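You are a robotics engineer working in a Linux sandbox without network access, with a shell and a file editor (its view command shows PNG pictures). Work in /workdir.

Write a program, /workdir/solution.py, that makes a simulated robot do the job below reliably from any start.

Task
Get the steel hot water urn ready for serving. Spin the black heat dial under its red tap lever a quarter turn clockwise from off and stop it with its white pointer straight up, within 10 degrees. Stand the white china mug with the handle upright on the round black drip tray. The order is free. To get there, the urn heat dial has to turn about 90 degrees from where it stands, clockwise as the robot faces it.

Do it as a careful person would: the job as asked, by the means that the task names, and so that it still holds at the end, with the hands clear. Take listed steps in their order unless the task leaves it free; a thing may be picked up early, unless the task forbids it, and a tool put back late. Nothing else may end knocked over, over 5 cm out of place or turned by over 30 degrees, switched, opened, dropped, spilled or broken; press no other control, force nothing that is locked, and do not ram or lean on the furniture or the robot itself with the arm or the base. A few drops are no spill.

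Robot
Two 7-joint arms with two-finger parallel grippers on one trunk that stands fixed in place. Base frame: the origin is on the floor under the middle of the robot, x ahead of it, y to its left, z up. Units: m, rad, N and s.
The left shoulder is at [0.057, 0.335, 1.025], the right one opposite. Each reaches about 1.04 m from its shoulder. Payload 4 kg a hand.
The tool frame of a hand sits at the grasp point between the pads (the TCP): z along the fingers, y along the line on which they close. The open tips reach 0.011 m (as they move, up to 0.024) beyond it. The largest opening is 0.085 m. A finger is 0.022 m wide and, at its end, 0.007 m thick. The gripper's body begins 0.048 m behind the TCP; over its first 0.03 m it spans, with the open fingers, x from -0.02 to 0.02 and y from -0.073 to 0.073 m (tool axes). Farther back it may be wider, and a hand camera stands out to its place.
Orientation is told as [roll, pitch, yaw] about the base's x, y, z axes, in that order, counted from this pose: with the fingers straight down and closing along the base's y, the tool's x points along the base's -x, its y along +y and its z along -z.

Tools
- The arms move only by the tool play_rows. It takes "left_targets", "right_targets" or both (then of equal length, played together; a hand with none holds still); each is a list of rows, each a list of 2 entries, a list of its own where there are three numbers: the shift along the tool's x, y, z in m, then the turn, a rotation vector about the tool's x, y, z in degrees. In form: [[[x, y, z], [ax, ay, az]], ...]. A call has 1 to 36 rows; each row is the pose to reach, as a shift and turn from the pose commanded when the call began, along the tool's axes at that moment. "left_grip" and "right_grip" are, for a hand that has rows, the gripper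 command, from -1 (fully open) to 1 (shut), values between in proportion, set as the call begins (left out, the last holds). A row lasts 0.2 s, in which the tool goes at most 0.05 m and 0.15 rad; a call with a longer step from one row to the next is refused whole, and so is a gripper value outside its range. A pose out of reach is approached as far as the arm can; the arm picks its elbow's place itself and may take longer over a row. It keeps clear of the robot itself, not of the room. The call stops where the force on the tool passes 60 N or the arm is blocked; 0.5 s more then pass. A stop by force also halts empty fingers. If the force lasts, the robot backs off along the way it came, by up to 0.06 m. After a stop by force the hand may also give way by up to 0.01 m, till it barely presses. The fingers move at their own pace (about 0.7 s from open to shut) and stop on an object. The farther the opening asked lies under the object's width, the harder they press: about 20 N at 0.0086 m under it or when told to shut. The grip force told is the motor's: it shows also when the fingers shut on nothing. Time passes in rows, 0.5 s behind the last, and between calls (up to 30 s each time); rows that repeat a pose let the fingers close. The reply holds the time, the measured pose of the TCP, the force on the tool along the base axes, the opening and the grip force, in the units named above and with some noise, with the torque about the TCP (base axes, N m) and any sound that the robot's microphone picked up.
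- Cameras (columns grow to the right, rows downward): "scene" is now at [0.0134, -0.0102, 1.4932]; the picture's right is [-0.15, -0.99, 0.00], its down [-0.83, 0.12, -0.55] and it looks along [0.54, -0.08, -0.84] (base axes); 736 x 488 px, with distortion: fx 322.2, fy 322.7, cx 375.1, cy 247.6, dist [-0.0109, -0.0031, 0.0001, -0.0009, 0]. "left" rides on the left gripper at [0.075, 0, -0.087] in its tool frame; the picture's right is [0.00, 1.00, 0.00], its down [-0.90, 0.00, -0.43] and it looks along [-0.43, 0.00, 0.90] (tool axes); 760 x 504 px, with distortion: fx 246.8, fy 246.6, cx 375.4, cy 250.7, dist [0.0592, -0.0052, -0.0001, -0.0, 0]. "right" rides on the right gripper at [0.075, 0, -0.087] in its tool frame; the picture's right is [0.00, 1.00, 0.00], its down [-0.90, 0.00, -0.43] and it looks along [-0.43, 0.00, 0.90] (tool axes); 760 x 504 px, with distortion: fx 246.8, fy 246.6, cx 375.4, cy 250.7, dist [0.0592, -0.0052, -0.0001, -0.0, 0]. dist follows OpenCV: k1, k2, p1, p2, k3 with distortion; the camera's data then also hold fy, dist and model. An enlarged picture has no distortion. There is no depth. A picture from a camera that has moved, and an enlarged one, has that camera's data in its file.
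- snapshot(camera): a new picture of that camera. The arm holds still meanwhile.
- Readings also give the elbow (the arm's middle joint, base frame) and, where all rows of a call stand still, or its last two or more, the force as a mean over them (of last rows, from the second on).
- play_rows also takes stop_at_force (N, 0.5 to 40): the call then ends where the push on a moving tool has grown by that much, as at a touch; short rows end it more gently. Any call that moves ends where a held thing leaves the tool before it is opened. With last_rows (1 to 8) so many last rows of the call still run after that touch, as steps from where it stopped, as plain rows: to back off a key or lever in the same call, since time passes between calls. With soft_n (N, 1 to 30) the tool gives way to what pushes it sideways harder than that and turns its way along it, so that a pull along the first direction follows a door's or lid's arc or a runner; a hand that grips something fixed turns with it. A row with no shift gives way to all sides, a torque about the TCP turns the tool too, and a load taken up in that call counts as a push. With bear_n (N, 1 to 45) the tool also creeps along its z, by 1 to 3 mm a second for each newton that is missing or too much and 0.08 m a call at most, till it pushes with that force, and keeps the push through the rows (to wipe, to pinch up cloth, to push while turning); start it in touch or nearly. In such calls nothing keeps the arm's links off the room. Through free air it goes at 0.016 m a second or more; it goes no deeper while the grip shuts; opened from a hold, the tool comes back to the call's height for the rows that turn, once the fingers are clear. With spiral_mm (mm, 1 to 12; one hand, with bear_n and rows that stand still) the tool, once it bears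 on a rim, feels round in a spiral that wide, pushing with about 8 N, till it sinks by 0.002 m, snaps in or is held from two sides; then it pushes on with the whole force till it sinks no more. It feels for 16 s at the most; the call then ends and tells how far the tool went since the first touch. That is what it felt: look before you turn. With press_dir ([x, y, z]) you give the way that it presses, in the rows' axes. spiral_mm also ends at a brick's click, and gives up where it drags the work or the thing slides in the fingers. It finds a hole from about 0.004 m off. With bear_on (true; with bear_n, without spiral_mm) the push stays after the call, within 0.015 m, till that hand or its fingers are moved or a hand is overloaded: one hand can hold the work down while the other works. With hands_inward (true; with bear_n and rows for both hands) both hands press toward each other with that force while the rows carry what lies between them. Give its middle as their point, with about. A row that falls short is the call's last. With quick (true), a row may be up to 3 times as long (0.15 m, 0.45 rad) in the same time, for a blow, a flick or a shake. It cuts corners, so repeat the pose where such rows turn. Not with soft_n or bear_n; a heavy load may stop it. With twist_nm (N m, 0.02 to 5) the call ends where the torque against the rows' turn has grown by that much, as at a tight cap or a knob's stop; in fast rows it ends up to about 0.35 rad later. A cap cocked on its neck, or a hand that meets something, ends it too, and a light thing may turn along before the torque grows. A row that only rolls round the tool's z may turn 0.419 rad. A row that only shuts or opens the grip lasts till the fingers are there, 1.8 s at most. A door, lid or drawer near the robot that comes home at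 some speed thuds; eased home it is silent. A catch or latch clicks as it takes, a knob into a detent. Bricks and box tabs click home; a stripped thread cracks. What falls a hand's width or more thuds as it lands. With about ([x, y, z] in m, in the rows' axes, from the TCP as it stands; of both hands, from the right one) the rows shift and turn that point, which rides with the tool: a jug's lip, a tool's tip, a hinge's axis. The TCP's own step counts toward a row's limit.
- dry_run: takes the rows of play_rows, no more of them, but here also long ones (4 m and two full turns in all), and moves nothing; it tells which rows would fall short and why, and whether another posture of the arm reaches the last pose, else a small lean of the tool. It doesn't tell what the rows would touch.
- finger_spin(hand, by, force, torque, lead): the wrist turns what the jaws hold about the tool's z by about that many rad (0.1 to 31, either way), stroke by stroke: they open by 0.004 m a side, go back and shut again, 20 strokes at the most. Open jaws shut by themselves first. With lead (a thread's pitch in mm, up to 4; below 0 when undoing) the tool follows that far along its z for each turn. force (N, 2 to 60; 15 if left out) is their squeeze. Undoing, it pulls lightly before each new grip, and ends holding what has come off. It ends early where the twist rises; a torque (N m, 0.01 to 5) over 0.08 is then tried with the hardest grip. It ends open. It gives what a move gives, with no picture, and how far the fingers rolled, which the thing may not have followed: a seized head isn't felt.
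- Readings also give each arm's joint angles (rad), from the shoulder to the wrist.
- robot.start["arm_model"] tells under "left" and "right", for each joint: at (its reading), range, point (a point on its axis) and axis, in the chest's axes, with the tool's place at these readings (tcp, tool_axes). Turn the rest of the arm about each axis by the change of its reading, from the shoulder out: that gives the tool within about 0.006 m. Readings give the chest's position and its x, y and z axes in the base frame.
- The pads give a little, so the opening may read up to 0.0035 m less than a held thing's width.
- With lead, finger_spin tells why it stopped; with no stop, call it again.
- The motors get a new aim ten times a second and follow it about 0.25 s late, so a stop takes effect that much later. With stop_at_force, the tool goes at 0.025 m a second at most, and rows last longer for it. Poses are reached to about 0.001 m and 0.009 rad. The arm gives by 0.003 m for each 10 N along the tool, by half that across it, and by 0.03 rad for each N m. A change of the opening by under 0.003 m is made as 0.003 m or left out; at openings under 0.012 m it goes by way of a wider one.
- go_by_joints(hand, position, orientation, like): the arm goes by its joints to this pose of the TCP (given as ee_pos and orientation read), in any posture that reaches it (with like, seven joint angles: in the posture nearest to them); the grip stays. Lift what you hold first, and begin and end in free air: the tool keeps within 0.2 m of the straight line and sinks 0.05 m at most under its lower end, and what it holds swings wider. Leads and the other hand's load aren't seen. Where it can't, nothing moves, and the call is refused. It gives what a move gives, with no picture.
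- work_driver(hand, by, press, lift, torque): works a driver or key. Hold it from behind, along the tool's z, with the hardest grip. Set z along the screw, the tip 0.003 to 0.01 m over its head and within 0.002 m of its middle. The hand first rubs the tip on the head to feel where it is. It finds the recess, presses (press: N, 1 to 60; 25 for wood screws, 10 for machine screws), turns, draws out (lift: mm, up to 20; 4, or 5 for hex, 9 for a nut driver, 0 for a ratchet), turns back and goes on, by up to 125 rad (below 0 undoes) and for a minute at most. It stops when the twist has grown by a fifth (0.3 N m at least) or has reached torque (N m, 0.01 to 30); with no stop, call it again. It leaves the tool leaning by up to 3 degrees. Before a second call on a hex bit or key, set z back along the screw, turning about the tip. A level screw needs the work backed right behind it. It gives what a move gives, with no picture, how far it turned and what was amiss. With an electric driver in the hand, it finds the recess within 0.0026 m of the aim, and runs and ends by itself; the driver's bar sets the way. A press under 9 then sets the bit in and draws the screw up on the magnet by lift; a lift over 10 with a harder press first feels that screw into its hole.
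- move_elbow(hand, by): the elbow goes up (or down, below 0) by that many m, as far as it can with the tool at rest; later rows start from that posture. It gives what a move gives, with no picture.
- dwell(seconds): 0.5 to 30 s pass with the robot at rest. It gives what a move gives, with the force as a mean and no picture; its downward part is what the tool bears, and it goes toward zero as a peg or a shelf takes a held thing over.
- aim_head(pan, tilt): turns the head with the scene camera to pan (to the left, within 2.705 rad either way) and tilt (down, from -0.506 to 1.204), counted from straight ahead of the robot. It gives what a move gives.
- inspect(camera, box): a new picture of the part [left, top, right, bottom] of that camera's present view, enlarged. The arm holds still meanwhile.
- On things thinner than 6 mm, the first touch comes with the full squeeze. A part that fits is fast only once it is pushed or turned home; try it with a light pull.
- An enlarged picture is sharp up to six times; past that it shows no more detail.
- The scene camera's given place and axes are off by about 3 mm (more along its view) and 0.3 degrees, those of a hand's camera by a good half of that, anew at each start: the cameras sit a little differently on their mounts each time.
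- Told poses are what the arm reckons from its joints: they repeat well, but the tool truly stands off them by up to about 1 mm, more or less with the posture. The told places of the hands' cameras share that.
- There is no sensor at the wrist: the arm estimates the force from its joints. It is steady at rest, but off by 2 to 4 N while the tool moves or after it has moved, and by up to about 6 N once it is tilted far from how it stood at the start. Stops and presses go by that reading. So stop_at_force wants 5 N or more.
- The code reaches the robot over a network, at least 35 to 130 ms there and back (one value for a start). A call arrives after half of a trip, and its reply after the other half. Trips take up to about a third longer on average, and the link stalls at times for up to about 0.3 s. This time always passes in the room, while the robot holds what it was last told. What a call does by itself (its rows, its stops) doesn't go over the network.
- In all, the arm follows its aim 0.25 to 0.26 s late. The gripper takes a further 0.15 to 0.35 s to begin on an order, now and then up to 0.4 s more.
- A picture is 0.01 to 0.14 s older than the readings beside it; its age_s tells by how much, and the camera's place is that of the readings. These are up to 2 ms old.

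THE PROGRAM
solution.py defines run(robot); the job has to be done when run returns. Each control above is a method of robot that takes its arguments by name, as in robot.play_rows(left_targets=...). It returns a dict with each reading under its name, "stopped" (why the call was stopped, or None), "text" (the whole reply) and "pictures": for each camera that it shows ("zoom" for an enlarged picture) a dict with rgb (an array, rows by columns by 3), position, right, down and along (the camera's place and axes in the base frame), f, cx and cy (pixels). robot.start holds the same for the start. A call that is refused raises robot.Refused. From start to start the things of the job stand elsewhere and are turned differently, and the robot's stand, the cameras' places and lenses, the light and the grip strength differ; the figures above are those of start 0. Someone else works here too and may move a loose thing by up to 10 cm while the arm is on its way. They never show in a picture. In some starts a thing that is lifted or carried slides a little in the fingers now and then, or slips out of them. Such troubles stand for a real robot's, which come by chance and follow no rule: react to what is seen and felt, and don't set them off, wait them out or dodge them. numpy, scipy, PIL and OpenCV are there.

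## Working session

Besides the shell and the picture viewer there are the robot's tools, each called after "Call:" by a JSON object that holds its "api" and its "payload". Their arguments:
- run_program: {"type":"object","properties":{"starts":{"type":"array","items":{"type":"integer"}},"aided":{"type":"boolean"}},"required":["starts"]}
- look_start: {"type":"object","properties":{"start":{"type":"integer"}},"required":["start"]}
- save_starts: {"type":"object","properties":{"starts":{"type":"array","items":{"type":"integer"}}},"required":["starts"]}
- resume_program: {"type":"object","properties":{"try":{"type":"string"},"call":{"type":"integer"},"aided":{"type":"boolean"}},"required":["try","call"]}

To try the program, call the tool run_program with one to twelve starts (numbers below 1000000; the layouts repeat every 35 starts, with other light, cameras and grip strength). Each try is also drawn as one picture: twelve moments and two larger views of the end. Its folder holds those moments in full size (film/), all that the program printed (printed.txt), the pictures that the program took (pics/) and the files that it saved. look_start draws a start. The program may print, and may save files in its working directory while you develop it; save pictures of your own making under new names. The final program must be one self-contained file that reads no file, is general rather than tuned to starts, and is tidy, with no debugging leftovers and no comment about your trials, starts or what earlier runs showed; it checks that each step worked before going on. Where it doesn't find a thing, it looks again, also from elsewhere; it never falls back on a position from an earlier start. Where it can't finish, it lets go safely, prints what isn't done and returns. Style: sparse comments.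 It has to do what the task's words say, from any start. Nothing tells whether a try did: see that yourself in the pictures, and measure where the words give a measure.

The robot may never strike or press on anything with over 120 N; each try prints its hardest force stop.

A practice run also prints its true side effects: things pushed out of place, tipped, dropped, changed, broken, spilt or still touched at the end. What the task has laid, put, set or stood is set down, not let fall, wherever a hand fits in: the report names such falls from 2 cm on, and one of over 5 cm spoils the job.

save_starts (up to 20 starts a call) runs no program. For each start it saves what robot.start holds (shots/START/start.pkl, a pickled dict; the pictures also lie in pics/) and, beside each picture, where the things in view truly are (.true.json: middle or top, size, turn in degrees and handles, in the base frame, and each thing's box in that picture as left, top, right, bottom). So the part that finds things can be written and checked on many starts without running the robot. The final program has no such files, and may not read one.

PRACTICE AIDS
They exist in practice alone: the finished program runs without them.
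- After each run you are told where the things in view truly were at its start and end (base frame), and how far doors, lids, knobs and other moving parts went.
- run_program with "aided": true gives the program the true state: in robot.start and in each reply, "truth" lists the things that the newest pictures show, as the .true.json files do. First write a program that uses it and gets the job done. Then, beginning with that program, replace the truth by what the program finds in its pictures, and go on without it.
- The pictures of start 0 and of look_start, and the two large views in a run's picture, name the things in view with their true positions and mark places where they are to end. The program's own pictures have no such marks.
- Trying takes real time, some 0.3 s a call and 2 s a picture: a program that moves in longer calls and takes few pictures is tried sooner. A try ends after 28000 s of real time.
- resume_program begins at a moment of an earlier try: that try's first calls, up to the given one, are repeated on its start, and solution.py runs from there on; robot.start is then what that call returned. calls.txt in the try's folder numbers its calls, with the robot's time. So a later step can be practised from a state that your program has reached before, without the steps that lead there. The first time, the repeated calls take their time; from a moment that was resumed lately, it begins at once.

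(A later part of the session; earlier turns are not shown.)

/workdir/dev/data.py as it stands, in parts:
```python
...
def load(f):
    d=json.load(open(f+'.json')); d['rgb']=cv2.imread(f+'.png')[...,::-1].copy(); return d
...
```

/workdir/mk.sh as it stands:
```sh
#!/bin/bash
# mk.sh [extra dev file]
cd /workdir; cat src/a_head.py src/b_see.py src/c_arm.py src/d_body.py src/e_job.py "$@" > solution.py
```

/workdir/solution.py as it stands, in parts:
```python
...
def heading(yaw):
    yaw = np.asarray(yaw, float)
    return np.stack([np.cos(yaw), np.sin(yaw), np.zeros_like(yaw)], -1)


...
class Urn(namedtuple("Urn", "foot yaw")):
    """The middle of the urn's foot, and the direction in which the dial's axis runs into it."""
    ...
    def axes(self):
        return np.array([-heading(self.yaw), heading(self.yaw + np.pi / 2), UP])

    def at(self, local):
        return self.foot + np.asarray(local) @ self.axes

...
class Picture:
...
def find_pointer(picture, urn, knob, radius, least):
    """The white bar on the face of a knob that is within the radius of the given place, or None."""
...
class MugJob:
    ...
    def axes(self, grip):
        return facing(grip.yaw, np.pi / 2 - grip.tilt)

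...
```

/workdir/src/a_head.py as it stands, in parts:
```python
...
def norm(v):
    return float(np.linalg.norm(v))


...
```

Call:
{"api": "run_program", "payload": {"starts": [374,376,379,383,176,7001,5606,8416,9132,250033,612345,999999]}}

```text
start 374: the program ran to its end; ended at 200 s after 117 calls; force stops 0; side effects: none; picture: runs/018_start374/film.png
truly, at the start (base frame, m): urn heat dial middle [0.735, -0.055, 0.768], turned to 0.0 degrees (shut 0.0, open 180.0); mug middle [0.56, 0.163, 0.757], turned -23.0 degrees; urn drip grid top [0.593, -0.027, 0.728], turned 160.0 degrees; urn tap lever middle [0.704, -0.066, 0.908], turned to 0.0 degrees (shut 0.0, open 60.0); drip tray middle [0.587, -0.021, 0.719], turned -135.0 degrees; urn plug middle [0.699, -0.416, 0.62], turned -135.0 degrees; urn cord middle [0.758, -0.281, 0.618]; urn lid middle [0.871, -0.005, 1.071], turned -70.0 degrees; hot water urn middle [0.844, -0.015, 0.877], turned -70.0 degrees
truly, at the end (base frame, m): urn heat dial middle [0.735, -0.055, 0.768], turned to 89.9 degrees (shut 0.0, open 180.0); mug middle [0.604, -0.029, 0.775], turned -39.0 degrees; urn drip grid top [0.592, -0.027, 0.728], turned 160.0 degrees
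truly, parts that move: urn heat dial turns from 0 (shut) to 180 (open) degrees: 0 at the start, 0 to 89.9 on the way, 89.9 at the end; urn tap lever turns from 0 (shut) to 60 (open) degrees: 0 at the start, 0 to 0 on the way, 0 at the end
Trouble: the mug slid in the fingers and needs a fresh grip
Done: the heat dial's pointer stands straight up
Done: the mug stands on the drip tray

start 376: the program ran to its end; ended at 152 s after 83 calls; force stops 0; side effects: none; picture: runs/018_start376/film.png
truly, at the start (base frame, m): urn heat dial middle [0.806, -0.126, 0.768], turned to 0.0 degrees (shut 0.0, open 180.0); mug middle [0.635, 0.116, 0.757], turned -40.0 degrees; urn drip grid top [0.663, -0.097, 0.728], turned 160.0 degrees; urn tap lever middle [0.775, -0.137, 0.908], turned to 0.0 degrees (shut 0.0, open 60.0); drip tray middle [0.658, -0.092, 0.719], turned -135.0 degrees
truly, at the end (base frame, m): urn heat dial middle [0.806, -0.126, 0.768], turned to 89.6 degrees (shut 0.0, open 180.0); mug middle [0.671, -0.107, 0.775], turned -56.0 degrees; urn drip grid top [0.663, -0.097, 0.728], turned 160.0 degrees
truly, parts that move: urn heat dial turns from 0 (shut) to 180 (open) degrees: 0 at the start, 0 to 89.6 on the way, 89.6 at the end; urn tap lever turns from 0 (shut) to 60 (open) degrees: 0 at the start, 0 to 0 on the way, 0 at the end
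Done: the heat dial's pointer stands straight up
Done: the mug stands on the drip tray

start 379: the program ran to its end; ended at 149 s after 82 calls; force stops 0; side effects: none; picture: runs/018_start379/film.png
truly, at the start (base frame, m): urn heat dial middle [0.735, -0.126, 0.768], turned to 0.0 degrees (shut 0.0, open 180.0); mug middle [0.61, 0.094, 0.757], turned -142.0 degrees; urn drip grid top [0.593, -0.097, 0.728], turned 160.0 degrees; urn tap lever middle [0.704, -0.137, 0.908], turned to 0.0 degrees (shut 0.0, open 60.0); urn plug middle [0.699, -0.486, 0.62], turned -135.0 degrees; urn cord middle [0.758, -0.351, 0.618]; drip tray middle [0.587, -0.092, 0.719], turned -135.0 degrees; urn lid middle [0.871, -0.076, 1.071], turned -70.0 degrees
truly, at the end (base frame, m): urn heat dial middle [0.735, -0.126, 0.768], turned to 89.9 degrees (shut 0.0, open 180.0); mug middle [0.574, -0.1, 0.775], turned -159.0 degrees; urn drip grid top [0.593, -0.098, 0.728], turned 160.0 degrees
truly, parts that move: urn heat dial turns from 0 (shut) to 180 (open) degrees: 0 at the start, 0 to 89.9 on the way, 89.9 at the end; urn tap lever turns from 0 (shut) to 60 (open) degrees: 0 at the start, 0 to 0 on the way, 0 at the end
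Done: the heat dial's pointer stands straight up
Done: the mug stands on the drip tray

start 383: the program ran to its end; ended at 151 s after 88 calls; force stops 0; side effects: none; picture: runs/018_start383/film.png
truly, at the start (base frame, m): urn heat dial middle [0.806, -0.055, 0.768], turned to 0.0 degrees (shut 0.0, open 180.0); mug middle [0.779, 0.278, 0.757], turned -77.0 degrees; urn drip grid top [0.663, -0.027, 0.728], turned 160.0 degrees; urn tap lever middle [0.775, -0.066, 0.908], turned to 0.0 degrees (shut 0.0, open 60.0); drip tray middle [0.658, -0.021, 0.719], turned -135.0 degrees
truly, at the end (base frame, m): urn heat dial middle [0.806, -0.055, 0.768], turned to 89.6 degrees (shut 0.0, open 180.0); mug middle [0.658, -0.038, 0.775], turned -102.0 degrees; urn drip grid top [0.663, -0.027, 0.728], turned 160.0 degrees
truly, parts that move: urn heat dial turns from 0 (shut) to 180 (open) degrees: 0 at the start, 0 to 89.6 on the way, 89.6 at the end; urn tap lever turns from 0 (shut) to 60 (open) degrees: 0 at the start, 0 to 0 on the way, 0 at the end
Done: the heat dial's pointer stands straight up
Done: the mug stands on the drip tray

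start 176: the program ran to its end; ended at 233 s after 125 calls; force stops 0; side effects: none; picture: runs/018_start176/film.png
truly, at the start (base frame, m): urn heat dial middle [0.431, -0.559, 0.768], turned to 0.0 degrees (shut 0.0, open 180.0); mug middle [0.549, -0.255, 0.757], turned 40.0 degrees; urn drip grid top [0.35, -0.438, 0.728], turned 115.0 degrees; thermometer needle middle [0.437, -0.554, 0.986], turned to -80.0 degrees (shut -120.0, open 120.0); urn tap lever middle [0.4, -0.545, 0.908], turned to 0.0 degrees (shut 0.0, open 60.0); urn lid middle [0.562, -0.62, 1.071], turned -115.0 degrees; drip tray middle [0.35, -0.43, 0.719], turned 180.0 degrees; hot water urn middle [0.536, -0.608, 0.877], turned -115.0 degrees
truly, at the end (base frame, m): urn heat dial middle [0.431, -0.559, 0.768], turned to 91.4 degrees (shut 0.0, open 180.0); mug middle [0.364, -0.424, 0.775], turned 26.0 degrees; urn drip grid top [0.35, -0.438, 0.728], turned 115.0 degrees; urn tap lever middle [0.4, -0.545, 0.908], turned to 0.0 degrees (shut 0.0, open 60.0); drip tray middle [0.35, -0.43, 0.719], turned 180.0 degrees
truly, parts that move: urn heat dial turns from 0 (shut) to 180 (open) degrees: 0 at the start, 0 to 91.4 on the way, 91.4 at the end; thermometer needle turns from -120 (shut) to 120 (open) degrees: -80 at the start, -80 to -54.2 on the way, -54.2 at the end; urn tap lever turns from 0 (shut) to 60 (open) degrees: 0 at the start, 0 to 0 on the way, 0 at the end
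Done: the heat dial's pointer stands straight up
Done: the mug stands on the drip tray

start 7001: the program ran to its end; ended at 189 s after 100 calls; force stops 0; side effects: none; picture: runs/018_start7001/film.png
truly, at the start (base frame, m): urn heat dial middle [0.431, -0.559, 0.768], turned to 0.0 degrees (shut 0.0, open 180.0); mug middle [0.549, -0.255, 0.757], turned 40.0 degrees; urn drip grid top [0.35, -0.438, 0.728], turned 115.0 degrees; thermometer needle middle [0.437, -0.554, 0.986], turned to -80.0 degrees (shut -120.0, open 120.0); urn tap lever middle [0.4, -0.545, 0.908], turned to 0.0 degrees (shut 0.0, open 60.0); urn lid middle [0.562, -0.62, 1.071], turned -115.0 degrees; drip tray middle [0.35, -0.43, 0.719], turned 180.0 degrees; hot water urn middle [0.536, -0.608, 0.877], turned -115.0 degrees
truly, at the end (base frame, m): urn heat dial middle [0.431, -0.559, 0.768], turned to 90.7 degrees (shut 0.0, open 180.0); mug middle [0.367, -0.422, 0.775], turned 22.0 degrees; urn drip grid top [0.35, -0.438, 0.728], turned 115.0 degrees; urn tap lever middle [0.4, -0.545, 0.908], turned to 0.0 degrees (shut 0.0, open 60.0); drip tray middle [0.35, -0.43, 0.719], turned 180.0 degrees
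truly, parts that move: urn heat dial turns from 0 (shut) to 180 (open) degrees: 0 at the start, 0 to 90.7 on the way, 90.7 at the end; thermometer needle turns from -120 (shut) to 120 (open) degrees: -80 at the start, -80 to -60.6 on the way, -60.6 at the end; urn tap lever turns from 0 (shut) to 60 (open) degrees: 0 at the start, 0 to 0 on the way, 0 at the end
Done: the heat dial's pointer stands straight up
Done: the mug stands on the drip tray

start 5606: the program ran to its end; ended at 152 s after 84 calls; force stops 0; side effects: none; picture: runs/018_start5606/film.png
truly, at the start (base frame, m): urn heat dial middle [0.771, -0.09, 0.768], turned to 0.0 degrees (shut 0.0, open 180.0); mug middle [0.655, 0.136, 0.757], turned 48.0 degrees; urn drip grid top [0.628, -0.062, 0.728], turned 160.0 degrees; urn tap lever middle [0.739, -0.102, 0.908], turned to 0.0 degrees (shut 0.0, open 60.0); drip tray middle [0.622, -0.056, 0.719], turned -135.0 degrees; urn plug middle [0.734, -0.451, 0.62], turned -135.0 degrees; urn cord middle [0.794, -0.316, 0.618]
truly, at the end (base frame, m): urn heat dial middle [0.771, -0.09, 0.768], turned to 87.9 degrees (shut 0.0, open 180.0); mug middle [0.637, -0.05, 0.775], turned 33.0 degrees; urn drip grid top [0.628, -0.062, 0.728], turned 160.0 degrees
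truly, parts that move: urn heat dial turns from 0 (shut) to 180 (open) degrees: 0 at the start, 0 to 87.9 on the way, 87.9 at the end; urn tap lever turns from 0 (shut) to 60 (open) degrees: 0 at the start, 0 to 0 on the way, 0 at the end
Done: the heat dial's pointer stands straight up
Done: the mug stands on the drip tray

start 8416: the program ran to its end; ended at 155 s after 83 calls; force stops 0; side effects: none; picture: runs/018_start8416/film.png
truly, at the start (base frame, m): urn heat dial middle [0.771, -0.161, 0.768], turned to 0.0 degrees (shut 0.0, open 180.0); mug middle [0.636, 0.141, 0.757], turned -169.0 degrees; urn drip grid top [0.628, -0.133, 0.728], turned 160.0 degrees; urn tap lever middle [0.739, -0.172, 0.908], turned to 0.0 degrees (shut 0.0, open 60.0); drip tray middle [0.622, -0.127, 0.719], turned -135.0 degrees; urn lid middle [0.907, -0.112, 1.071], turned -70.0 degrees
truly, at the end (base frame, m): urn heat dial middle [0.771, -0.161, 0.768], turned to 89.7 degrees (shut 0.0, open 180.0); mug middle [0.616, -0.126, 0.775], turned 174.0 degrees
truly, parts that move: urn heat dial turns from 0 (shut) to 180 (open) degrees: 0 at the start, 0 to 89.7 on the way, 89.7 at the end; urn tap lever turns from 0 (shut) to 60 (open) degrees: 0 at the start, 0 to 0 on the way, 0 at the end
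Done: the heat dial's pointer stands straight up
Done: the mug stands on the drip tray

start 9132: the program ran to its end; ended at 154 s after 83 calls; force stops 0; side effects: none; picture: runs/018_start9132/film.png
truly, at the start (base frame, m): urn heat dial middle [0.806, -0.055, 0.768], turned to 0.0 degrees (shut 0.0, open 180.0); mug middle [0.791, 0.296, 0.757], turned 139.0 degrees; urn drip grid top [0.663, -0.027, 0.728], turned 160.0 degrees; urn tap lever middle [0.775, -0.066, 0.908], turned to 0.0 degrees (shut 0.0, open 60.0); drip tray middle [0.658, -0.021, 0.719], turned -135.0 degrees; urn cord middle [0.829, -0.281, 0.618]; urn plug middle [0.769, -0.416, 0.62], turned -135.0 degrees; urn lid middle [0.942, -0.005, 1.071], turned -70.0 degrees
truly, at the end (base frame, m): urn heat dial middle [0.806, -0.055, 0.768], turned to 90.2 degrees (shut 0.0, open 180.0); mug middle [0.652, -0.007, 0.775], turned 108.0 degrees; urn drip grid top [0.663, -0.027, 0.728], turned 160.0 degrees
truly, parts that move: urn heat dial turns from 0 (shut) to 180 (open) degrees: 0 at the start, 0 to 90.2 on the way, 90.2 at the end; urn tap lever turns from 0 (shut) to 60 (open) degrees: 0 at the start, 0 to 0 on the way, 0 at the end
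Done: the heat dial's pointer stands straight up
Done: the mug stands on the drip tray

start 250033: the program ran to its end; ended at 155 s after 88 calls; force stops 0; side effects: none; picture: runs/018_start250033/film.png
truly, at the start (base frame, m): urn heat dial middle [0.771, -0.091, 0.768], turned to 0.0 degrees (shut 0.0, open 180.0); mug middle [0.732, 0.236, 0.757], turned -40.0 degrees; urn drip grid top [0.628, -0.062, 0.728], turned 160.0 degrees; urn tap lever middle [0.739, -0.102, 0.908], turned to 0.0 degrees (shut 0.0, open 60.0); thermometer needle middle [0.772, -0.082, 0.986], turned to -80.0 degrees (shut -120.0, open 120.0); drip tray middle [0.622, -0.057, 0.719], turned -135.0 degrees; urn lid middle [0.907, -0.041, 1.071], turned -70.0 degrees; hot water urn middle [0.879, -0.051, 0.877], turned -70.0 degrees
truly, at the end (base frame, m): urn heat dial middle [0.771, -0.091, 0.768], turned to 89.0 degrees (shut 0.0, open 180.0); mug middle [0.63, -0.074, 0.775], turned -65.0 degrees; urn drip grid top [0.628, -0.062, 0.728], turned 160.0 degrees
truly, parts that move: urn heat dial turns from 0 (shut) to 180 (open) degrees: 0 at the start, 0 to 89 on the way, 89 at the end; urn tap lever turns from 0 (shut) to 60 (open) degrees: 0 at the start, 0 to 0 on the way, 0 at the end; thermometer needle turns from -120 (shut) to 120 (open) degrees: -80 at the start, -80 to -64.9 on the way, -64.9 at the end
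Done: the heat dial's pointer stands straight up
Done: the mug stands on the drip tray

start 612345: the program ran to its end; ended at 149 s after 84 calls; force stops 0; side effects: none; picture: runs/018_start612345/film.png
truly, at the start (base frame, m): urn heat dial middle [0.771, -0.09, 0.768], turned to 0.0 degrees (shut 0.0, open 180.0); mug middle [0.634, 0.218, 0.757], turned -150.0 degrees; urn drip grid top [0.628, -0.062, 0.728], turned 160.0 degrees; urn tap lever middle [0.739, -0.102, 0.908], turned to 0.0 degrees (shut 0.0, open 60.0); drip tray middle [0.622, -0.056, 0.719], turned -135.0 degrees; urn plug middle [0.734, -0.451, 0.62], turned -135.0 degrees; urn cord middle [0.794, -0.316, 0.618]; urn lid middle [0.907, -0.041, 1.071], turned -70.0 degrees
truly, at the end (base frame, m): urn heat dial middle [0.771, -0.09, 0.768], turned to 89.6 degrees (shut 0.0, open 180.0); mug middle [0.608, -0.057, 0.775], turned -175.0 degrees
truly, parts that move: urn heat dial turns from 0 (shut) to 180 (open) degrees: 0 at the start, 0 to 89.6 on the way, 89.6 at the end; urn tap lever turns from 0 (shut) to 60 (open) degrees: 0 at the start, 0 to 0 on the way, 0 at the end
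Done: the heat dial's pointer stands straight up
Done: the mug stands on the drip tray

start 999999: the program ran to its end; ended at 199 s after 114 calls; force stops 0; side effects: none; picture: runs/018_start999999/film.png
truly, at the start (base frame, m): urn heat dial middle [0.735, -0.055, 0.768], turned to 0.0 degrees (shut 0.0, open 180.0); mug middle [0.677, 0.231, 0.757], turned -135.0 degrees; urn drip grid top [0.593, -0.027, 0.728], turned 160.0 degrees; urn tap lever middle [0.704, -0.066, 0.908], turned to 0.0 degrees (shut 0.0, open 60.0); thermometer needle middle [0.736, -0.046, 0.986], turned to -80.0 degrees (shut -120.0, open 120.0); drip tray middle [0.587, -0.021, 0.719], turned -135.0 degrees; urn lid middle [0.871, -0.005, 1.071], turned -70.0 degrees; hot water urn middle [0.844, -0.015, 0.877], turned -70.0 degrees
truly, at the end (base frame, m): urn heat dial middle [0.735, -0.055, 0.768], turned to 89.6 degrees (shut 0.0, open 180.0); mug middle [0.573, -0.028, 0.775], turned -155.0 degrees; urn drip grid top [0.593, -0.027, 0.728], turned 160.0 degrees
truly, parts that move: urn heat dial turns from 0 (shut) to 180 (open) degrees: 0 at the start, 0 to 89.6 on the way, 89.6 at the end; urn tap lever turns from 0 (shut) to 60 (open) degrees: 0 at the start, 0 to 0 on the way, 0 at the end; thermometer needle turns from -120 (shut) to 120 (open) degrees: -80 at the start, -80 to -56.8 on the way, -56.8 at the end
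Trouble: the mug slid in the fingers and needs a fresh grip
Done: the heat dial's pointer stands straight up
Done: the mug stands on the drip tray
```

```bash
cd /workdir && python3 - <<'EOF'
import numpy as np, glob, os
from PIL import Image, ImageDraw
A,B,C,D,E,F,G,H,I=(0.587,-0.021),(0.552,-0.056),(0.658,-0.092),(0.622,-0.127),(0.658,-0.021),(0.622,0.014),(0.622,-0.056),(0.587,-0.092),(0.35,-0.43)
rows = {354:(0.595,-0.012,67,A),358:(0.567,-0.049,20,B),359:(0.603,-0.026,-33,A),360:(0.659,-0.073,85,C),363:(0.638,-0.126,29,D),
364:(0.577,-0.025,-165,A),365:(0.589,-0.003,84,A),367:(0.661,-0.012,97,E),368:(0.608,0.008,-158,F),369:(0.609,0.003,-146,F),
370:(0.609,-0.059,-169,G),371:(0.602,-0.016,46,A),374:(0.604,-0.029,-39,A),376:(0.671,-0.107,-56,C),379:(0.574,-0.1,-159,H),
383:(0.658,-0.038,-102,E),176:(0.364,-0.424,26,I),7001:(0.367,-0.422,22,I),5606:(0.637,-0.05,33,G),8416:(0.616,-0.126,174,D),
9132:(0.652,-0.007,108,E),250033:(0.63,-0.074,-65,G),612345:(0.608,-0.057,-175,G),999999:(0.573,-0.028,-155,A)}
print({s: round(1000*float(np.linalg.norm(np.array([x,y]) - 0.019*np.array([np.cos(np.radians(a)),np.sin(np.radians(a))]) - t)),1) for s,(x,y,a,t) in rows.items()})
dirs = sorted(glob.glob("runs/017_*")+glob.glob("runs/018_*"))
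W,H=220,150
sheet = Image.new("RGB",(W*8,H*3))
for k,d in enumerate(dirs):
    f = sorted(glob.glob(d+"/pics/*_zoom.png"))[-1]
    im = Image.open(f).convert("RGB"); im.thumbnail((W,W)); ImageDraw.Draw(im).text((4,4),d.split("start")[1],fill=(255,255,0))
    sheet.paste(im,(W*(k%8),H*(k//8)))
sheet.save("dev/ends2.png")
EOF
awk '{printf "%s:%s:%s ", $1,$2,substr($4,1,4)}' runs/018_start176/calls.txt; echo; ls runs/018_start176/pics | grep png | tr '\n' ' '; grep -l Trouble runs/01[5-8]_*/printed.txt
```

```text
{354: 8.5, 358: 2.9, 359: 5.3, 360: 0.7, 363: 8.2, 364: 8.4, 365: 0.9, 367: 11.2, 368: 3.8, 369: 2.8, 370: 5.7, 371: 8.9, 374: 4.5, 376: 2.5, 379: 4.9, 383: 4.3, 176: 3.9, 7001: 1.1, 5606: 4.4, 8416: 12.9, 9132: 4.1, 250033: 0.8, 612345: 5.0, 999999: 3.4}
1:1.6:play 2:7.5:go_b 3:9.5:play 4:15.5:go_b 5:15.6:snap 6:17.3:aim_ 7:17.4:snap 8:18.8:aim_ 9:18.9:snap 10:19.0:insp 11:20.6:insp 12:32.1:go_b 13:38.4:go_b 14:38.5:insp 15:40.4:play 16:40.4:insp 17:43.1:play 18:45.9:play 19:48.2:play 20:50.6:play 21:53.9:play 22:54.0:insp 23:56.3:play 24:58.5:play 25:60.9:play 26:63.5:play 27:63.5:insp 28:65.8:play 29:68.0:play 30:70.4:play 31:73.0:play 32:73.1:insp 33:75.4:play 34:77.6:play 35:80.0:play 36:82.6:play 37:82.7:insp 38:85.0:play 39:87.2:play 40:89.3:play 41:92.4:play 42:92.5:insp 43:94.6:play 44:97.0:play 45:99.4:play 46:102.5:play 47:102.6:insp 48:104.8:play 49:107.2:play 50:108.6:play 51:110.8:play 52:113.4:play 53:113.5:insp 54:115.6:play 55:117.8:play 56:119.8:play 57:122.4:play 58:122.5:insp 59:124.4:play 60:126.8:play 61:128.8:play 62:131.3:play 63:131.4:insp 64:133.3:play 65:135.7:play 66:137.7:play 67:140.3:play 68:140.4:insp 69:142.3:play 70:144.5:play 71:145.8:play 72:147.6:play 73:149.8:play 74:149.9:insp 75:151.6:play 76:153.8:play 77:155.8:play 78:158.0:play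 79:158.1:insp 80:159.8:play 81:161.3:play 82:161.4:insp 83:167.6:go_b 84:173.6:go_b 85:173.6:snap 86:175.1:aim_ 87:175.2:snap 88:176.7:aim_ 89:176.8:snap 90:176.9:insp 91:178.2:insp 92:184.4:go_b 93:187.2:go_b 94:189.6:play 95:189.7:snap 96:191.6:play 97:191.7:snap 98:195.2:play 99:195.3:snap 100:197.8:play 101:197.9:snap 102:199.6:play 103:199.7:snap 104:202.2:play 105:202.3:snap 106:204.3:play 107:204.3:snap 108:206.5:play 109:206.6:snap 110:208.5:play 111:208.6:snap 112:208.8:insp 113:212.6:play 114:214.2:play 115:216.6:play 116:218.5:play 117:222.7:go_b 118:228.6:go_b 119:228.7:snap 120:230.1:aim_ 121:230.2:snap 122:231.7:aim_ 123:231.8:snap 124:231.9:insp 125:232.9:insp 
000_left.png 000_right.png 000_scene.png 007_scene.png 009_scene.png 011_scene.png 012_zoom.png 013_zoom.png 018_zoom.png 020_zoom.png 028_zoom.png 034_zoom.png 040_zoom.png 047_zoom.png 054_zoom.png 060_zoom.png 068_zoom.png 074_zoom.png 081_zoom.png 087_zoom.png 094_zoom.png 100_zoom.png 103_zoom.png 107_scene.png 109_scene.png 111_scene.png 112_zoom.png 113_zoom.png 118_left.png 120_left.png 122_left.png 125_left.png 127_left.png 129_left.png 131_left.png 133_left.png 136_left.png 137_zoom.png 145_scene.png 147_scene.png 149_scene.png 150_zoom.png 151_zoom.png runs/015_start67/printed.txt
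runs/018_start374/printed.txt
runs/018_start999999/printed.txt
```

View /workdir/dev/ends2.png

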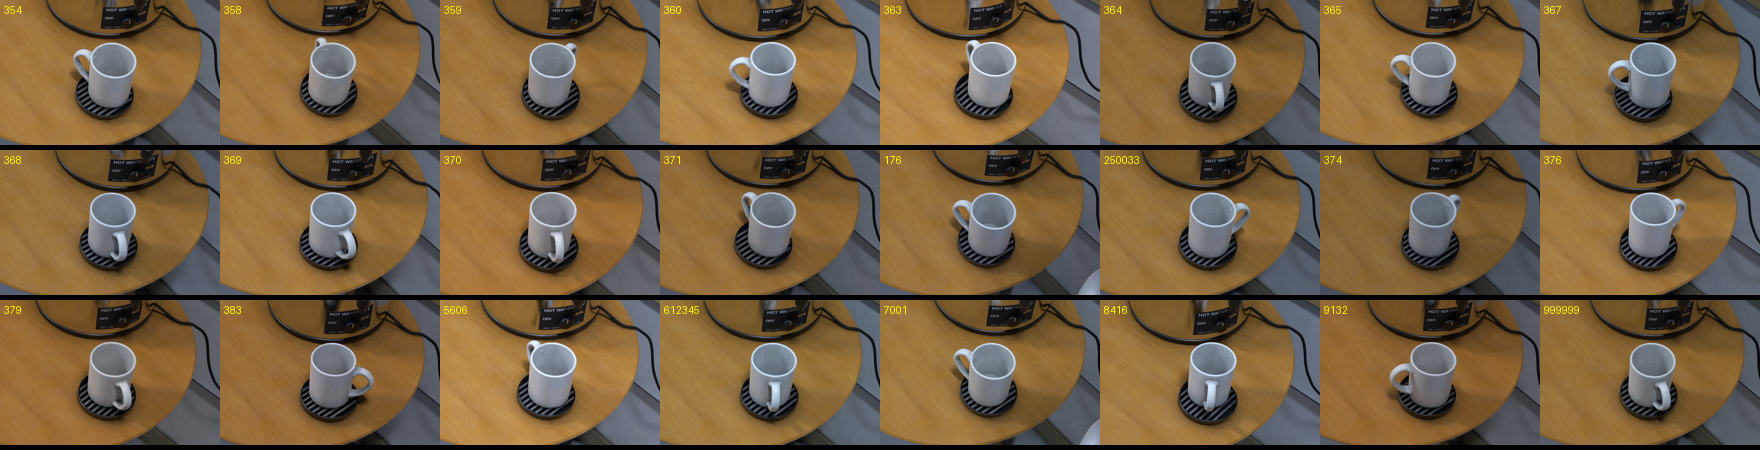

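View /workdir/runs/018_start176/film.png

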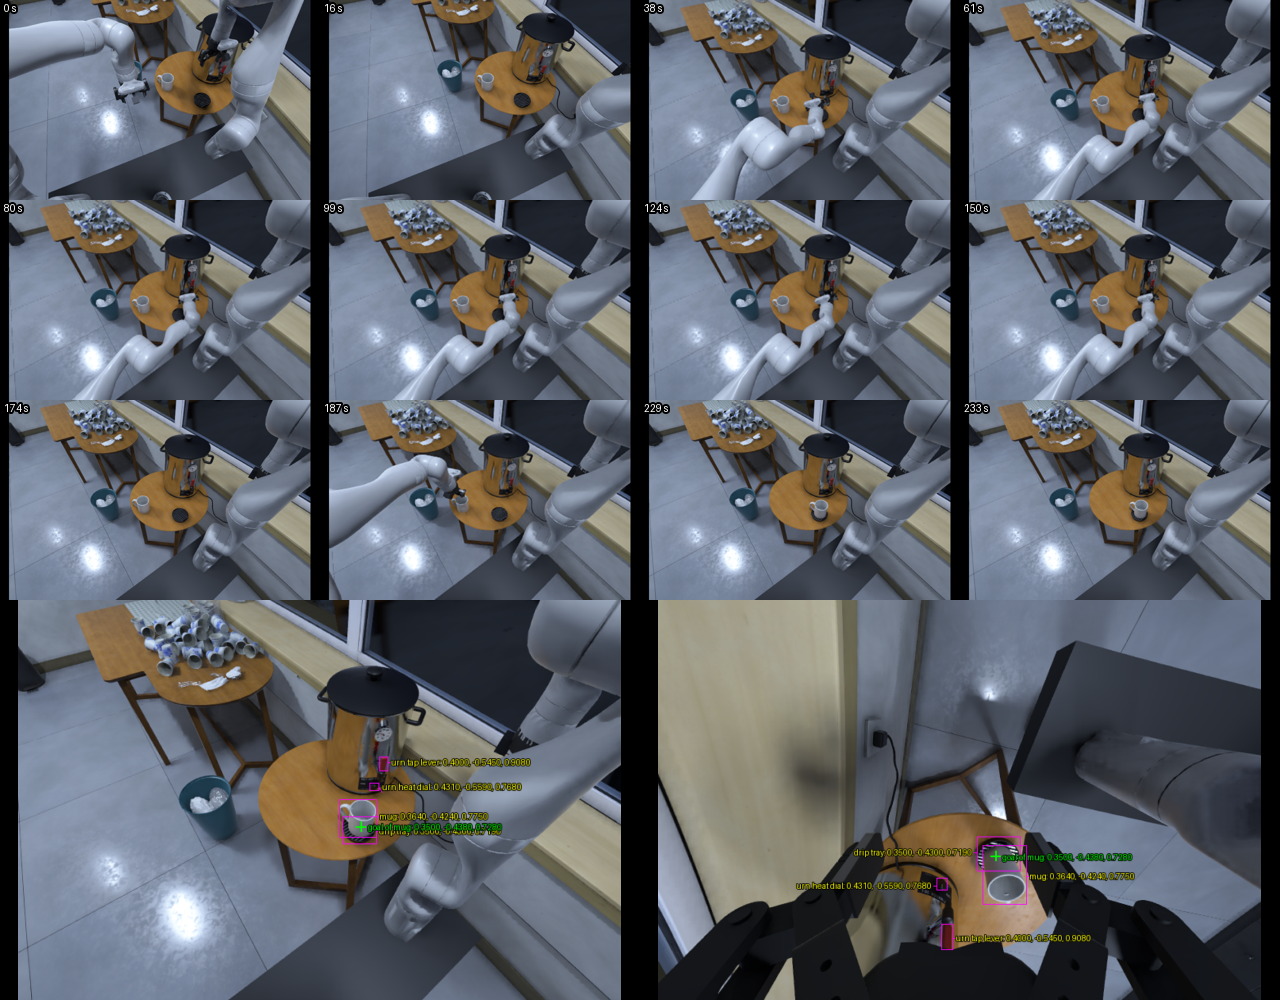

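```bash
cd /workdir && python3 - <<'EOF'
import numpy as np, glob, os, json
from PIL import Image, ImageDraw
import solution as S
def pic(f):
    d = json.load(open(f.replace(".png",".json"))); d["rgb"] = np.array(Image.open(f).convert("RGB"))
    return S.Picture(d)
knob = np.array([0.431,-0.559,0.768]); yaw = np.radians(-25)
urn = S.Urn(np.zeros(3), yaw); urn = urn._replace(foot=knob-urn.at(S.KNOB))
for run in ("018_start176","018_start7001","015_start141"):
    out=[]
    for f in sorted(glob.glob(f"runs/{run}/pics/*_zoom.png")):
        p = pic(f)
        if S.norm(p.position-knob) > 0.3: continue
        r = S.find_pointer(p, urn, knob, 0.008, 0.5)
        out.append((os.path.basename(f)[:3], None if r is None else round(np.degrees(r.angle),1)))
    print(run, out)
names = [f for f in sorted(glob.glob("runs/018_start176/pics/*_zoom.png")) if 20 <= int(os.path.basename(f)[:3]) <= 103]
W=240
sheet = Image.new("RGB",(W*7,170*2))
for k,f in enumerate(names[:14]):
    im = Image.open(f).convert("RGB"); im.thumbnail((W,170)); ImageDraw.Draw(im).text((4,4),os.path.basename(f)[:3],fill=(255,255,0))
    sheet.paste(im,(W*(k%7),170*(k//7)))
sheet.save("dev/d176.png")
EOF
rm -rf __pycache__; for d in runs/01[5-8]_*; do echo -n "${d#runs/*_start}:$(awk '$4=="go_by_joints"{g++} g==4&&$4=="inspect"{n++} END{print n}' $d/calls.txt) "; done
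```

```text
018_start176 [('018', np.float64(-89.2)), ('020', np.float64(-89.3)), ('028', np.float64(-74.0)), ('034', np.float64(-62.6)), ('040', np.float64(-47.5)), ('047', np.float64(-34.9)), ('054', np.float64(-31.0)), ('060', np.float64(-23.6)), ('068', np.float64(-21.4)), ('074', np.float64(-17.5)), ('081', np.float64(-18.6)), ('087', np.float64(-17.1)), ('094', np.float64(-9.6)), ('100', None), ('103', np.float64(-0.8))]
018_start7001 [('018', np.float64(-90.0)), ('020', np.float64(-90.4)), ('028', np.float64(-72.9)), ('034', np.float64(-62.6)), ('042', np.float64(-49.6)), ('049', np.float64(-37.4)), ('056', np.float64(-25.1)), ('062', np.float64(-13.4)), ('068', np.float64(-1.4)), ('072', np.float64(-1.5))]
015_start141 [('018', np.float64(-88.9)), ('020', np.float64(-88.5)), ('028', np.float64(-74.0)), ('034', np.float64(-60.0)), ('041', np.float64(-45.2)), ('047', np.float64(-31.0)), ('053', np.float64(-16.6)), ('060', np.float64(-10.0)), ('066', np.float64(-1.1)), ('069', np.float64(-1.1))]
141:10 60:7 62:8 63:7 65:7 66:7 67:7 69:7 70:7 72:7 73:7 75:7 1003:7 111:7 123456:7 145:7 156:7 186:7 2017:7 222:7 226:7 30011:7 45678:7 77777:7 354:7 358:7 359:7 360:7 363:7 364:7 365:7 367:7 368:9 369:7 370:7 371:7 176:15 250033:7 374:7 376:7 379:7 383:7 5606:7 612345:7 7001:10 8416:7 9132:7 999999:7 
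```

View /workdir/dev/d176.png

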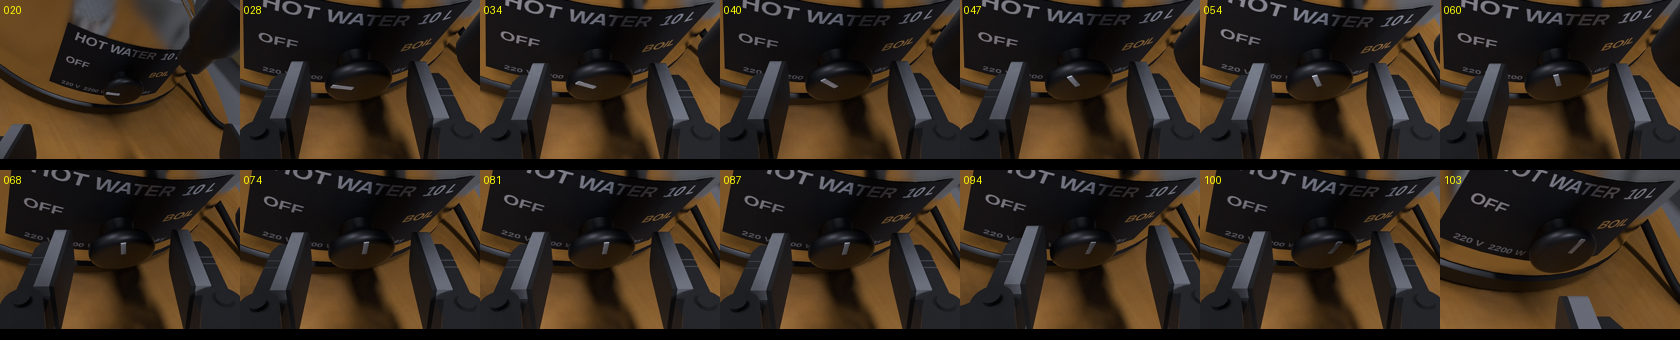

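```bash
cd /workdir && cat dev/spy.py && ./mk.sh dev/spy.py
```

```text
# ---- practice logging
def tr(*a):
    with open('trace.txt','a') as f: print(*a,file=f)
def _r(v): return None if v is None else np.round(v,4).tolist()
_call=Body.call
def _spy(self,tool,**k):
    self.n=getattr(self,'n',0)+1
    state=('urn',_r(self.urn.foot) if self.urn else None,round(self.urn.yaw/DEG,1) if self.urn else None,'rim',_r(self.mug.rim) if self.mug else None,None if not self.mug or self.mug.handle is None else round(self.mug.handle/DEG),'tray',_r(self.tray))
    if state!=getattr(self,'state',None): tr('   ',*state); self.state=state
    _call(self,tool,**k); r=self.now
    if tool in('snapshot','inspect','aim_head'): tr(self.n,tool,k)
    else:
        h=k.get('hand') or ('left' if 'left_targets' in k else 'right')
        ex=[l[:150] for l in r['text'].split('\n') if not l.startswith(('clock','left_','right_','chest','head','left joints allow','right joints allow'))]
        tr(self.n,tool,h,r['clock'],len(k.get(h+'_targets',[])),r[h+'_ee_pos'],'F',r[h+'_ft_force'],'w',r[h+'_width'],r[h+'_finger_force'],ex)
Body.call=_spy
_read=DialJob.read
def _read2(self,hand):
    a=_read(self,hand); tr('    angle',None if a is None else round(a/DEG,1),'knob',_r(self.knob)); return a
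DialJob.read=_read2
```

Call:
{"api": "run_program", "payload": {"starts": [176], "aided": true}}

```text
start 176: the program ran to its end; ended at 176 s after 93 calls; force stops 0; side effects: none; picture: runs/019_start176/film.png
truly, at the start (base frame, m): urn heat dial middle [0.431, -0.559, 0.768], turned to 0.0 degrees (shut 0.0, open 180.0); mug middle [0.549, -0.255, 0.757], turned 40.0 degrees; urn drip grid top [0.35, -0.438, 0.728], turned 115.0 degrees; thermometer needle middle [0.437, -0.554, 0.986], turned to -80.0 degrees (shut -120.0, open 120.0); urn tap lever middle [0.4, -0.545, 0.908], turned to 0.0 degrees (shut 0.0, open 60.0); urn lid middle [0.562, -0.62, 1.071], turned -115.0 degrees; drip tray middle [0.35, -0.43, 0.719], turned 180.0 degrees; hot water urn middle [0.536, -0.608, 0.877], turned -115.0 degrees
truly, at the end (base frame, m): urn heat dial middle [0.431, -0.559, 0.768], turned to 89.5 degrees (shut 0.0, open 180.0); mug middle [0.364, -0.425, 0.775], turned 25.0 degrees; urn drip grid top [0.35, -0.438, 0.728], turned 115.0 degrees; urn tap lever middle [0.4, -0.545, 0.908], turned to 0.0 degrees (shut 0.0, open 60.0); drip tray middle [0.35, -0.43, 0.719], turned 180.0 degrees
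truly, parts that move: urn heat dial turns from 0 (shut) to 180 (open) degrees: 0 at the start, 0 to 89.5 on the way, 89.5 at the end; thermometer needle turns from -120 (shut) to 120 (open) degrees: -80 at the start, -80 to -61.4 on the way, -61.4 at the end; urn tap lever turns from 0 (shut) to 60 (open) degrees: 0 at the start, 0 to 0 on the way, 0 at the end
Done: the heat dial's pointer stands straight up
Done: the mug stands on the drip tray
```

```bash
cd /workdir && ./mk.sh && md5sum solution.py && sed -n 14,66p runs/019_start176/trace.txt | cut -c1-170; sed -n 17,24p runs/018_start176/calls.txt; python3 - <<'EOF'
import json, glob, os, numpy as np
for run in ("018_start176","019_start176"):
    for f in sorted(glob.glob(f"/workdir/runs/{run}/pics/*_zoom.json")):
        d = json.load(open(f)); p = np.array(d["position"])
        if np.linalg.norm(p-[0.431,-0.559,0.768])<0.3: print(run, os.path.basename(f)[:3], p.round(4), np.round(d["right"],3))
EOF
```

```text
2d77a7d049a0566f3b18f5fb64d8461d  solution.py
11 inspect {'camera': 'scene', 'box': [278, 205, 376, 303]}
    urn [0.569, -0.6226, 0.7105] -25.1 rim [0.5378, -0.2659, 0.8055] 42 tray [0.3528, -0.4289, 0.729]
12 go_by_joints left 31.2 0 [0.2702, 0.1505, 1.0342] F [1.4, 1.0, -1.5] w 0.0853 0.0 []
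13 go_by_joints left 37.6 0 [0.4043, -0.4459, 0.8108] F [-1.6, 0.7, -0.2] w 0.0853 0.0 []
14 inspect {'camera': 'left', 'box': [364, 186, 499, 319]}
15 play_rows left 39.5 4 [0.3797, -0.4999, 0.8112] F [0.0, 0.9, -1.7] w 0.0853 0.1 []
16 inspect {'camera': 'left', 'box': [296, 176, 446, 325]}
    urn [0.56, -0.6199, 0.7106] -25.1 rim [0.5378, -0.2659, 0.8055] 42 tray [0.3528, -0.4289, 0.729]
17 play_rows left 41.9 5 [0.3944, -0.5205, 0.786] F [-0.7, 0.1, -0.6] w 0.0443 0.0 []
18 play_rows left 44.7 11 [0.4168, -0.5448, 0.7745] F [-1.6, 0.5, -0.3] w 0.0443 0.1 []
19 play_rows left 47.1 6 [0.417, -0.5447, 0.7745] F [-2.6, 1.4, -0.2] w 0.0295 28.8 []
20 play_rows left 49.5 9 [0.4164, -0.5465, 0.7761] F [-0.7, -1.7, -2.7] w 0.0295 28.0 []
21 play_rows left 51.8 6 [0.4165, -0.5466, 0.7763] F [-1.2, 0.8, -0.4] w 0.0439 0.0 []
22 inspect {'camera': 'left', 'box': [308, 227, 445, 364]}
    angle -74.4 knob [0.4278, -0.5579, 0.7686]
23 play_rows left 54.2 8 [0.4159, -0.5451, 0.7749] F [-0.2, 0.8, -1.6] w 0.0439 0.0 []
24 play_rows left 56.4 6 [0.416, -0.5444, 0.7742] F [-0.6, 4.1, -1.0] w 0.0292 28.4 []
25 play_rows left 58.8 9 [0.4156, -0.546, 0.7757] F [-2.5, 5.3, -1.1] w 0.0292 28.6 []
26 play_rows left 61.0 6 [0.4156, -0.5471, 0.777] F [-0.9, -0.5, -1.1] w 0.0439 0.0 []
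27 inspect {'camera': 'left', 'box': [306, 227, 442, 364]}
    angle -60.9 knob [0.4278, -0.5579, 0.7686]
28 play_rows left 63.3 8 [0.4172, -0.5446, 0.7744] F [-1.6, -0.3, 0.1] w 0.0439 0.1 []
29 play_rows left 65.5 6 [0.4171, -0.5446, 0.7743] F [-1.3, -0.4, 0.2] w 0.0292 28.8 []
30 play_rows left 67.9 9 [0.4161, -0.5462, 0.7758] F [-0.6, 1.6, -0.7] w 0.0292 28.6 []
31 play_rows left 70.1 6 [0.4159, -0.5466, 0.7763] F [-1.3, 1.6, -1.5] w 0.0436 0.0 []
32 inspect {'camera': 'left', 'box': [307, 226, 444, 363]}
    angle -46.0 knob [0.4278, -0.5579, 0.7686]
33 play_rows left 72.5 8 [0.4161, -0.545, 0.7748] F [-0.8, 0.2, -1.0] w 0.0436 0.0 []
34 play_rows left 74.7 6 [0.4163, -0.5445, 0.7743] F [-0.1, 1.4, -1.3] w 0.0292 28.5 []
35 play_rows left 77.1 9 [0.4156, -0.5458, 0.7759] F [-0.2, 2.8, -2.1] w 0.0292 28.3 []
36 play_rows left 80.1 6 [0.4155, -0.5457, 0.7758] F [-0.8, 0.8, -2.4] w 0.0446 0.1 []
37 inspect {'camera': 'left', 'box': [309, 224, 445, 361]}
    angle -30.5 knob [0.4278, -0.5579, 0.7686]
38 play_rows left 82.5 8 [0.4165, -0.546, 0.775] F [-0.7, 0.4, -0.7] w 0.0446 0.1 []
39 play_rows left 84.7 6 [0.417, -0.5451, 0.7743] F [-0.8, 3.6, -0.8] w 0.0295 28.0 []
40 play_rows left 87.1 9 [0.4161, -0.5466, 0.7758] F [0.2, 3.9, -1.2] w 0.0292 28.4 []
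41 play_rows left 89.3 6 [0.416, -0.5473, 0.777] F [-0.7, -0.7, -1.1] w 0.0439 0.0 []
42 inspect {'camera': 'left', 'box': [306, 228, 443, 365]}
    angle -16.0 knob [0.4278, -0.5579, 0.7686]
43 play_rows left 91.8 8 [0.4171, -0.5451, 0.7752] F [-0.8, 1.0, -1.3] w 0.0439 0.1 []
44 play_rows left 94.2 6 [0.4172, -0.5448, 0.7745] F [-0.3, 3.9, -1.0] w 0.0292 28.8 []
45 play_rows left 96.6 9 [0.4163, -0.5463, 0.776] F [0.1, 4.3, -2.1] w 0.0292 28.7 []
46 play_rows left 99.2 6 [0.4163, -0.5462, 0.7759] F [-0.4, -0.1, -1.8] w 0.0439 0.1 []
47 inspect {'camera': 'left', 'box': [309, 226, 446, 363]}
    angle -2.6 knob [0.4278, -0.5579, 0.7686]
48 play_rows left 101.0 5 [0.3923, -0.5253, 0.7919] F [-0.7, -1.3, -1.2] w 0.0439 0.1 []
49 play_rows left 102.7 5 [0.3925, -0.4548, 0.8147] F [-0.5, -1.0, -2.3] w 0.0439 0.0 []
50 inspect {'camera': 'left', 'box': [381, 217, 460, 296]}
    angle -2.6 knob [0.4278, -0.5579, 0.7686]
51 go_by_joints left 109.3 0 [0.2711, 0.1508, 1.0344] F [0.2, -0.6, 0.0] w 0.0439 0.1 []
52 go_by_joints left 115.2 0 [0.1081, 0.6031, 1.0346] F [1.1, -1.1, -0.3] w 0.0439 0.0 []
53 snapshot {'camera': 'scene'}
54 aim_head {'pan': -0.9048467435296548, 'tilt': 0.7504629421295074}
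17 43.1 s play_rows
18 45.9 s play_rows
19 48.2 s play_rows
20 50.6 s play_rows
21 53.9 s play_rows
22 54.0 s inspect
23 56.3 s play_rows
24 58.5 s play_rows
018_start176 018 [ 0.3906 -0.3865  0.9125] [-0.526 -0.746  0.408]
018_start176 020 [ 0.3635 -0.4409  0.9116] [-0.524 -0.752  0.4  ]
018_start176 028 [ 0.3957 -0.4954  0.878 ] [-0.547 -0.786  0.29 ]
018_start176 034 [ 0.3961 -0.4958  0.8775] [-0.532 -0.793  0.296]
018_start176 040 [ 0.3954 -0.4959  0.8797] [-0.547 -0.789  0.279]
018_start176 047 [ 0.3953 -0.4965  0.8782] [-0.544 -0.791  0.281]
018_start176 054 [ 0.3979 -0.4903  0.8742] [-0.534 -0.773  0.342]
018_start176 060 [ 0.3944 -0.4963  0.8787] [-0.547 -0.79   0.276]
018_start176 068 [ 0.3989 -0.4897  0.8755] [-0.535 -0.771  0.346]
018_start176 074 [ 0.3981 -0.4862  0.8753] [-0.53  -0.766  0.363]
018_start176 081 [ 0.4003 -0.4846  0.8736] [-0.527 -0.756  0.389]
018_start176 087 [ 0.3995 -0.4842  0.8742] [-0.526 -0.758  0.385]
018_start176 094 [ 0.399  -0.4861  0.8778] [-0.529 -0.747  0.404]
018_start176 100 [ 0.4004 -0.4844  0.8739] [-0.532 -0.758  0.378]
018_start176 103 [ 0.3772 -0.3906  0.9119] [-0.524 -0.75   0.404]
019_start176 018 [ 0.384  -0.386   0.9067] [-0.595 -0.729  0.338]
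019_start176 020 [ 0.3591 -0.44    0.907 ] [-0.588 -0.734  0.338]
019_start176 028 [ 0.3965 -0.4968  0.8782] [-0.543 -0.789  0.288]
019_start176 034 [ 0.396  -0.4968  0.8787] [-0.54  -0.789  0.294]
019_start176 040 [ 0.3958 -0.4964  0.8779] [-0.545 -0.787  0.29 ]
019_start176 047 [ 0.3958 -0.496   0.8776] [-0.546 -0.788  0.286]
019_start176 053 [ 0.3958 -0.498   0.8786] [-0.535 -0.795  0.287]
019_start176 059 [ 0.3956 -0.4978  0.8781] [-0.553 -0.788  0.271]
019_start176 063 [ 0.3786 -0.3936  0.9108] [-0.525 -0.746  0.409]
```

```bash
cd /workdir && python3 - <<'EOF'
import json, glob, os, pickle, numpy as np
from scipy.spatial.transform import Rotation as R
from PIL import Image
import solution as S
knob = np.array([0.431,-0.559,0.768]); yaw = np.radians(-25)
urn = S.Urn(np.zeros(3), yaw); urn = urn._replace(foot=knob-urn.at(S.KNOB))
C = np.array([[0,1,0],[-0.9,0,-0.43],[-0.43,0,0.9]]); C = C/np.linalg.norm(C,axis=1,keepdims=True)
def pic(f):
    d = json.load(open(f.replace(".png",".json"))); d["rgb"] = np.array(Image.open(f).convert("RGB"))
    return S.Picture(d), d
for run in ("018_start176","019_start176","018_start7001","015_start141"):
    print(run)
    for f in sorted(glob.glob(f"runs/{run}/pics/*_zoom.png")):
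        p,d = pic(f)
        if S.norm(p.position-knob) > 0.16: continue
        # zoom camera keeps the parent's axes
        T = p.axes.T @ C
        tcp = p.position - T @ S.HAND_CAMERA
        r = S.find_pointer(p, urn, knob, 0.008, 0.4)
        print(" ", os.path.basename(f)[:3], "knob in tool mm", (1000*T.T@(knob-tcp)).round(1), "inward", (T.T@S.heading(yaw)).round(2), None if r is None else round(float(np.degrees(r.angle)),1))
EOF
rm -rf __pycache__
```

```text
018_start176
  028 knob in tool mm [ 0.4 -1.3 21.7] inward [ 0.47 -0.16  0.86] -74.0
  034 knob in tool mm [ 1.6 -0.9 21.7] inward [ 0.48 -0.15  0.86] -62.6
  040 knob in tool mm [-0.4 -0.9 22.7] inward [ 0.48 -0.16  0.86] -47.5
  047 knob in tool mm [ 1.1 -1.  21.9] inward [ 0.48 -0.16  0.86] -34.9
  054 knob in tool mm [ 1.8 -0.9 21.3] inward [ 0.48 -0.16  0.87] -31.0
  060 knob in tool mm [ 1.1 -1.  22.8] inward [ 0.48 -0.16  0.86] -23.6
  068 knob in tool mm [ 0.4 -0.9 21.8] inward [ 0.48 -0.16  0.86] -21.4
  074 knob in tool mm [ 0.3 -0.6 24. ] inward [ 0.48 -0.16  0.87] -17.5
  081 knob in tool mm [ 0.9 -1.  23.2] inward [ 0.48 -0.16  0.86] -18.6
  087 knob in tool mm [ 0.6 -0.7 24. ] inward [ 0.48 -0.16  0.86] -17.1
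  094 knob in tool mm [-3.  -6.8 23.7] inward [ 0.48 -0.16  0.86] -9.6
  100 knob in tool mm [ 0.5  0.3 23.3] inward [ 0.48 -0.16  0.86] -2.2
019_start176
  028 knob in tool mm [ 0.5 -1.3 20.9] inward [ 0.48 -0.16  0.86] -75.3
  034 knob in tool mm [ 0.2 -2.4 21.4] inward [ 0.48 -0.16  0.86] -60.4
  040 knob in tool mm [ 0.6 -1.8 21.2] inward [ 0.48 -0.16  0.86] -46.0
  047 knob in tool mm [ 1.5 -0.9 21.7] inward [ 0.48 -0.16  0.86] -30.5
  053 knob in tool mm [ 0.2 -2.  20.7] inward [ 0.48 -0.15  0.87] -16.4
  059 knob in tool mm [ 0.8 -1.1 20.7] inward [ 0.48 -0.17  0.86] -3.0
018_start7001
  028 knob in tool mm [ 1.   1.6 19. ] inward [ 0.48 -0.16  0.86] -72.9
  034 knob in tool mm [ 0.6  1.6 19. ] inward [ 0.48 -0.15  0.87] -62.6
  042 knob in tool mm [-0.   1.3 19. ] inward [ 0.48 -0.16  0.86] -49.6
  049 knob in tool mm [-4.  -3.6 21.9] inward [ 0.48 -0.16  0.87] -37.4
  056 knob in tool mm [-0.4  1.2 20.4] inward [ 0.48 -0.16  0.86] -25.1
  062 knob in tool mm [-1.4  3.2 20.5] inward [ 0.47 -0.15  0.87] -13.4
  068 knob in tool mm [-0.7  1.5 20.7] inward [ 0.48 -0.16  0.86] -1.4
015_start141
  028 knob in tool mm [-1.  -2.6 18.9] inward [ 0.48 -0.16  0.86] -74.0
  034 knob in tool mm [-0.8 -1.7 19. ] inward [ 0.49 -0.15  0.86] -60.0
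  041 knob in tool mm [ 0.6 -0.7 18.4] inward [ 0.47 -0.16  0.87] -45.2
  047 knob in tool mm [-0.1 -1.3 19. ] inward [ 0.48 -0.16  0.86] -31.0
  053 knob in tool mm [-2.4 -3.8 19. ] inward [ 0.47 -0.16  0.87] -16.6
  060 knob in tool mm [-0.7 -1.8 18.8] inward [ 0.48 -0.16  0.86] -10.0
  066 knob in tool mm [-0.1 -1.9 18.1] inward [ 0.48 -0.15  0.86] -1.1
```

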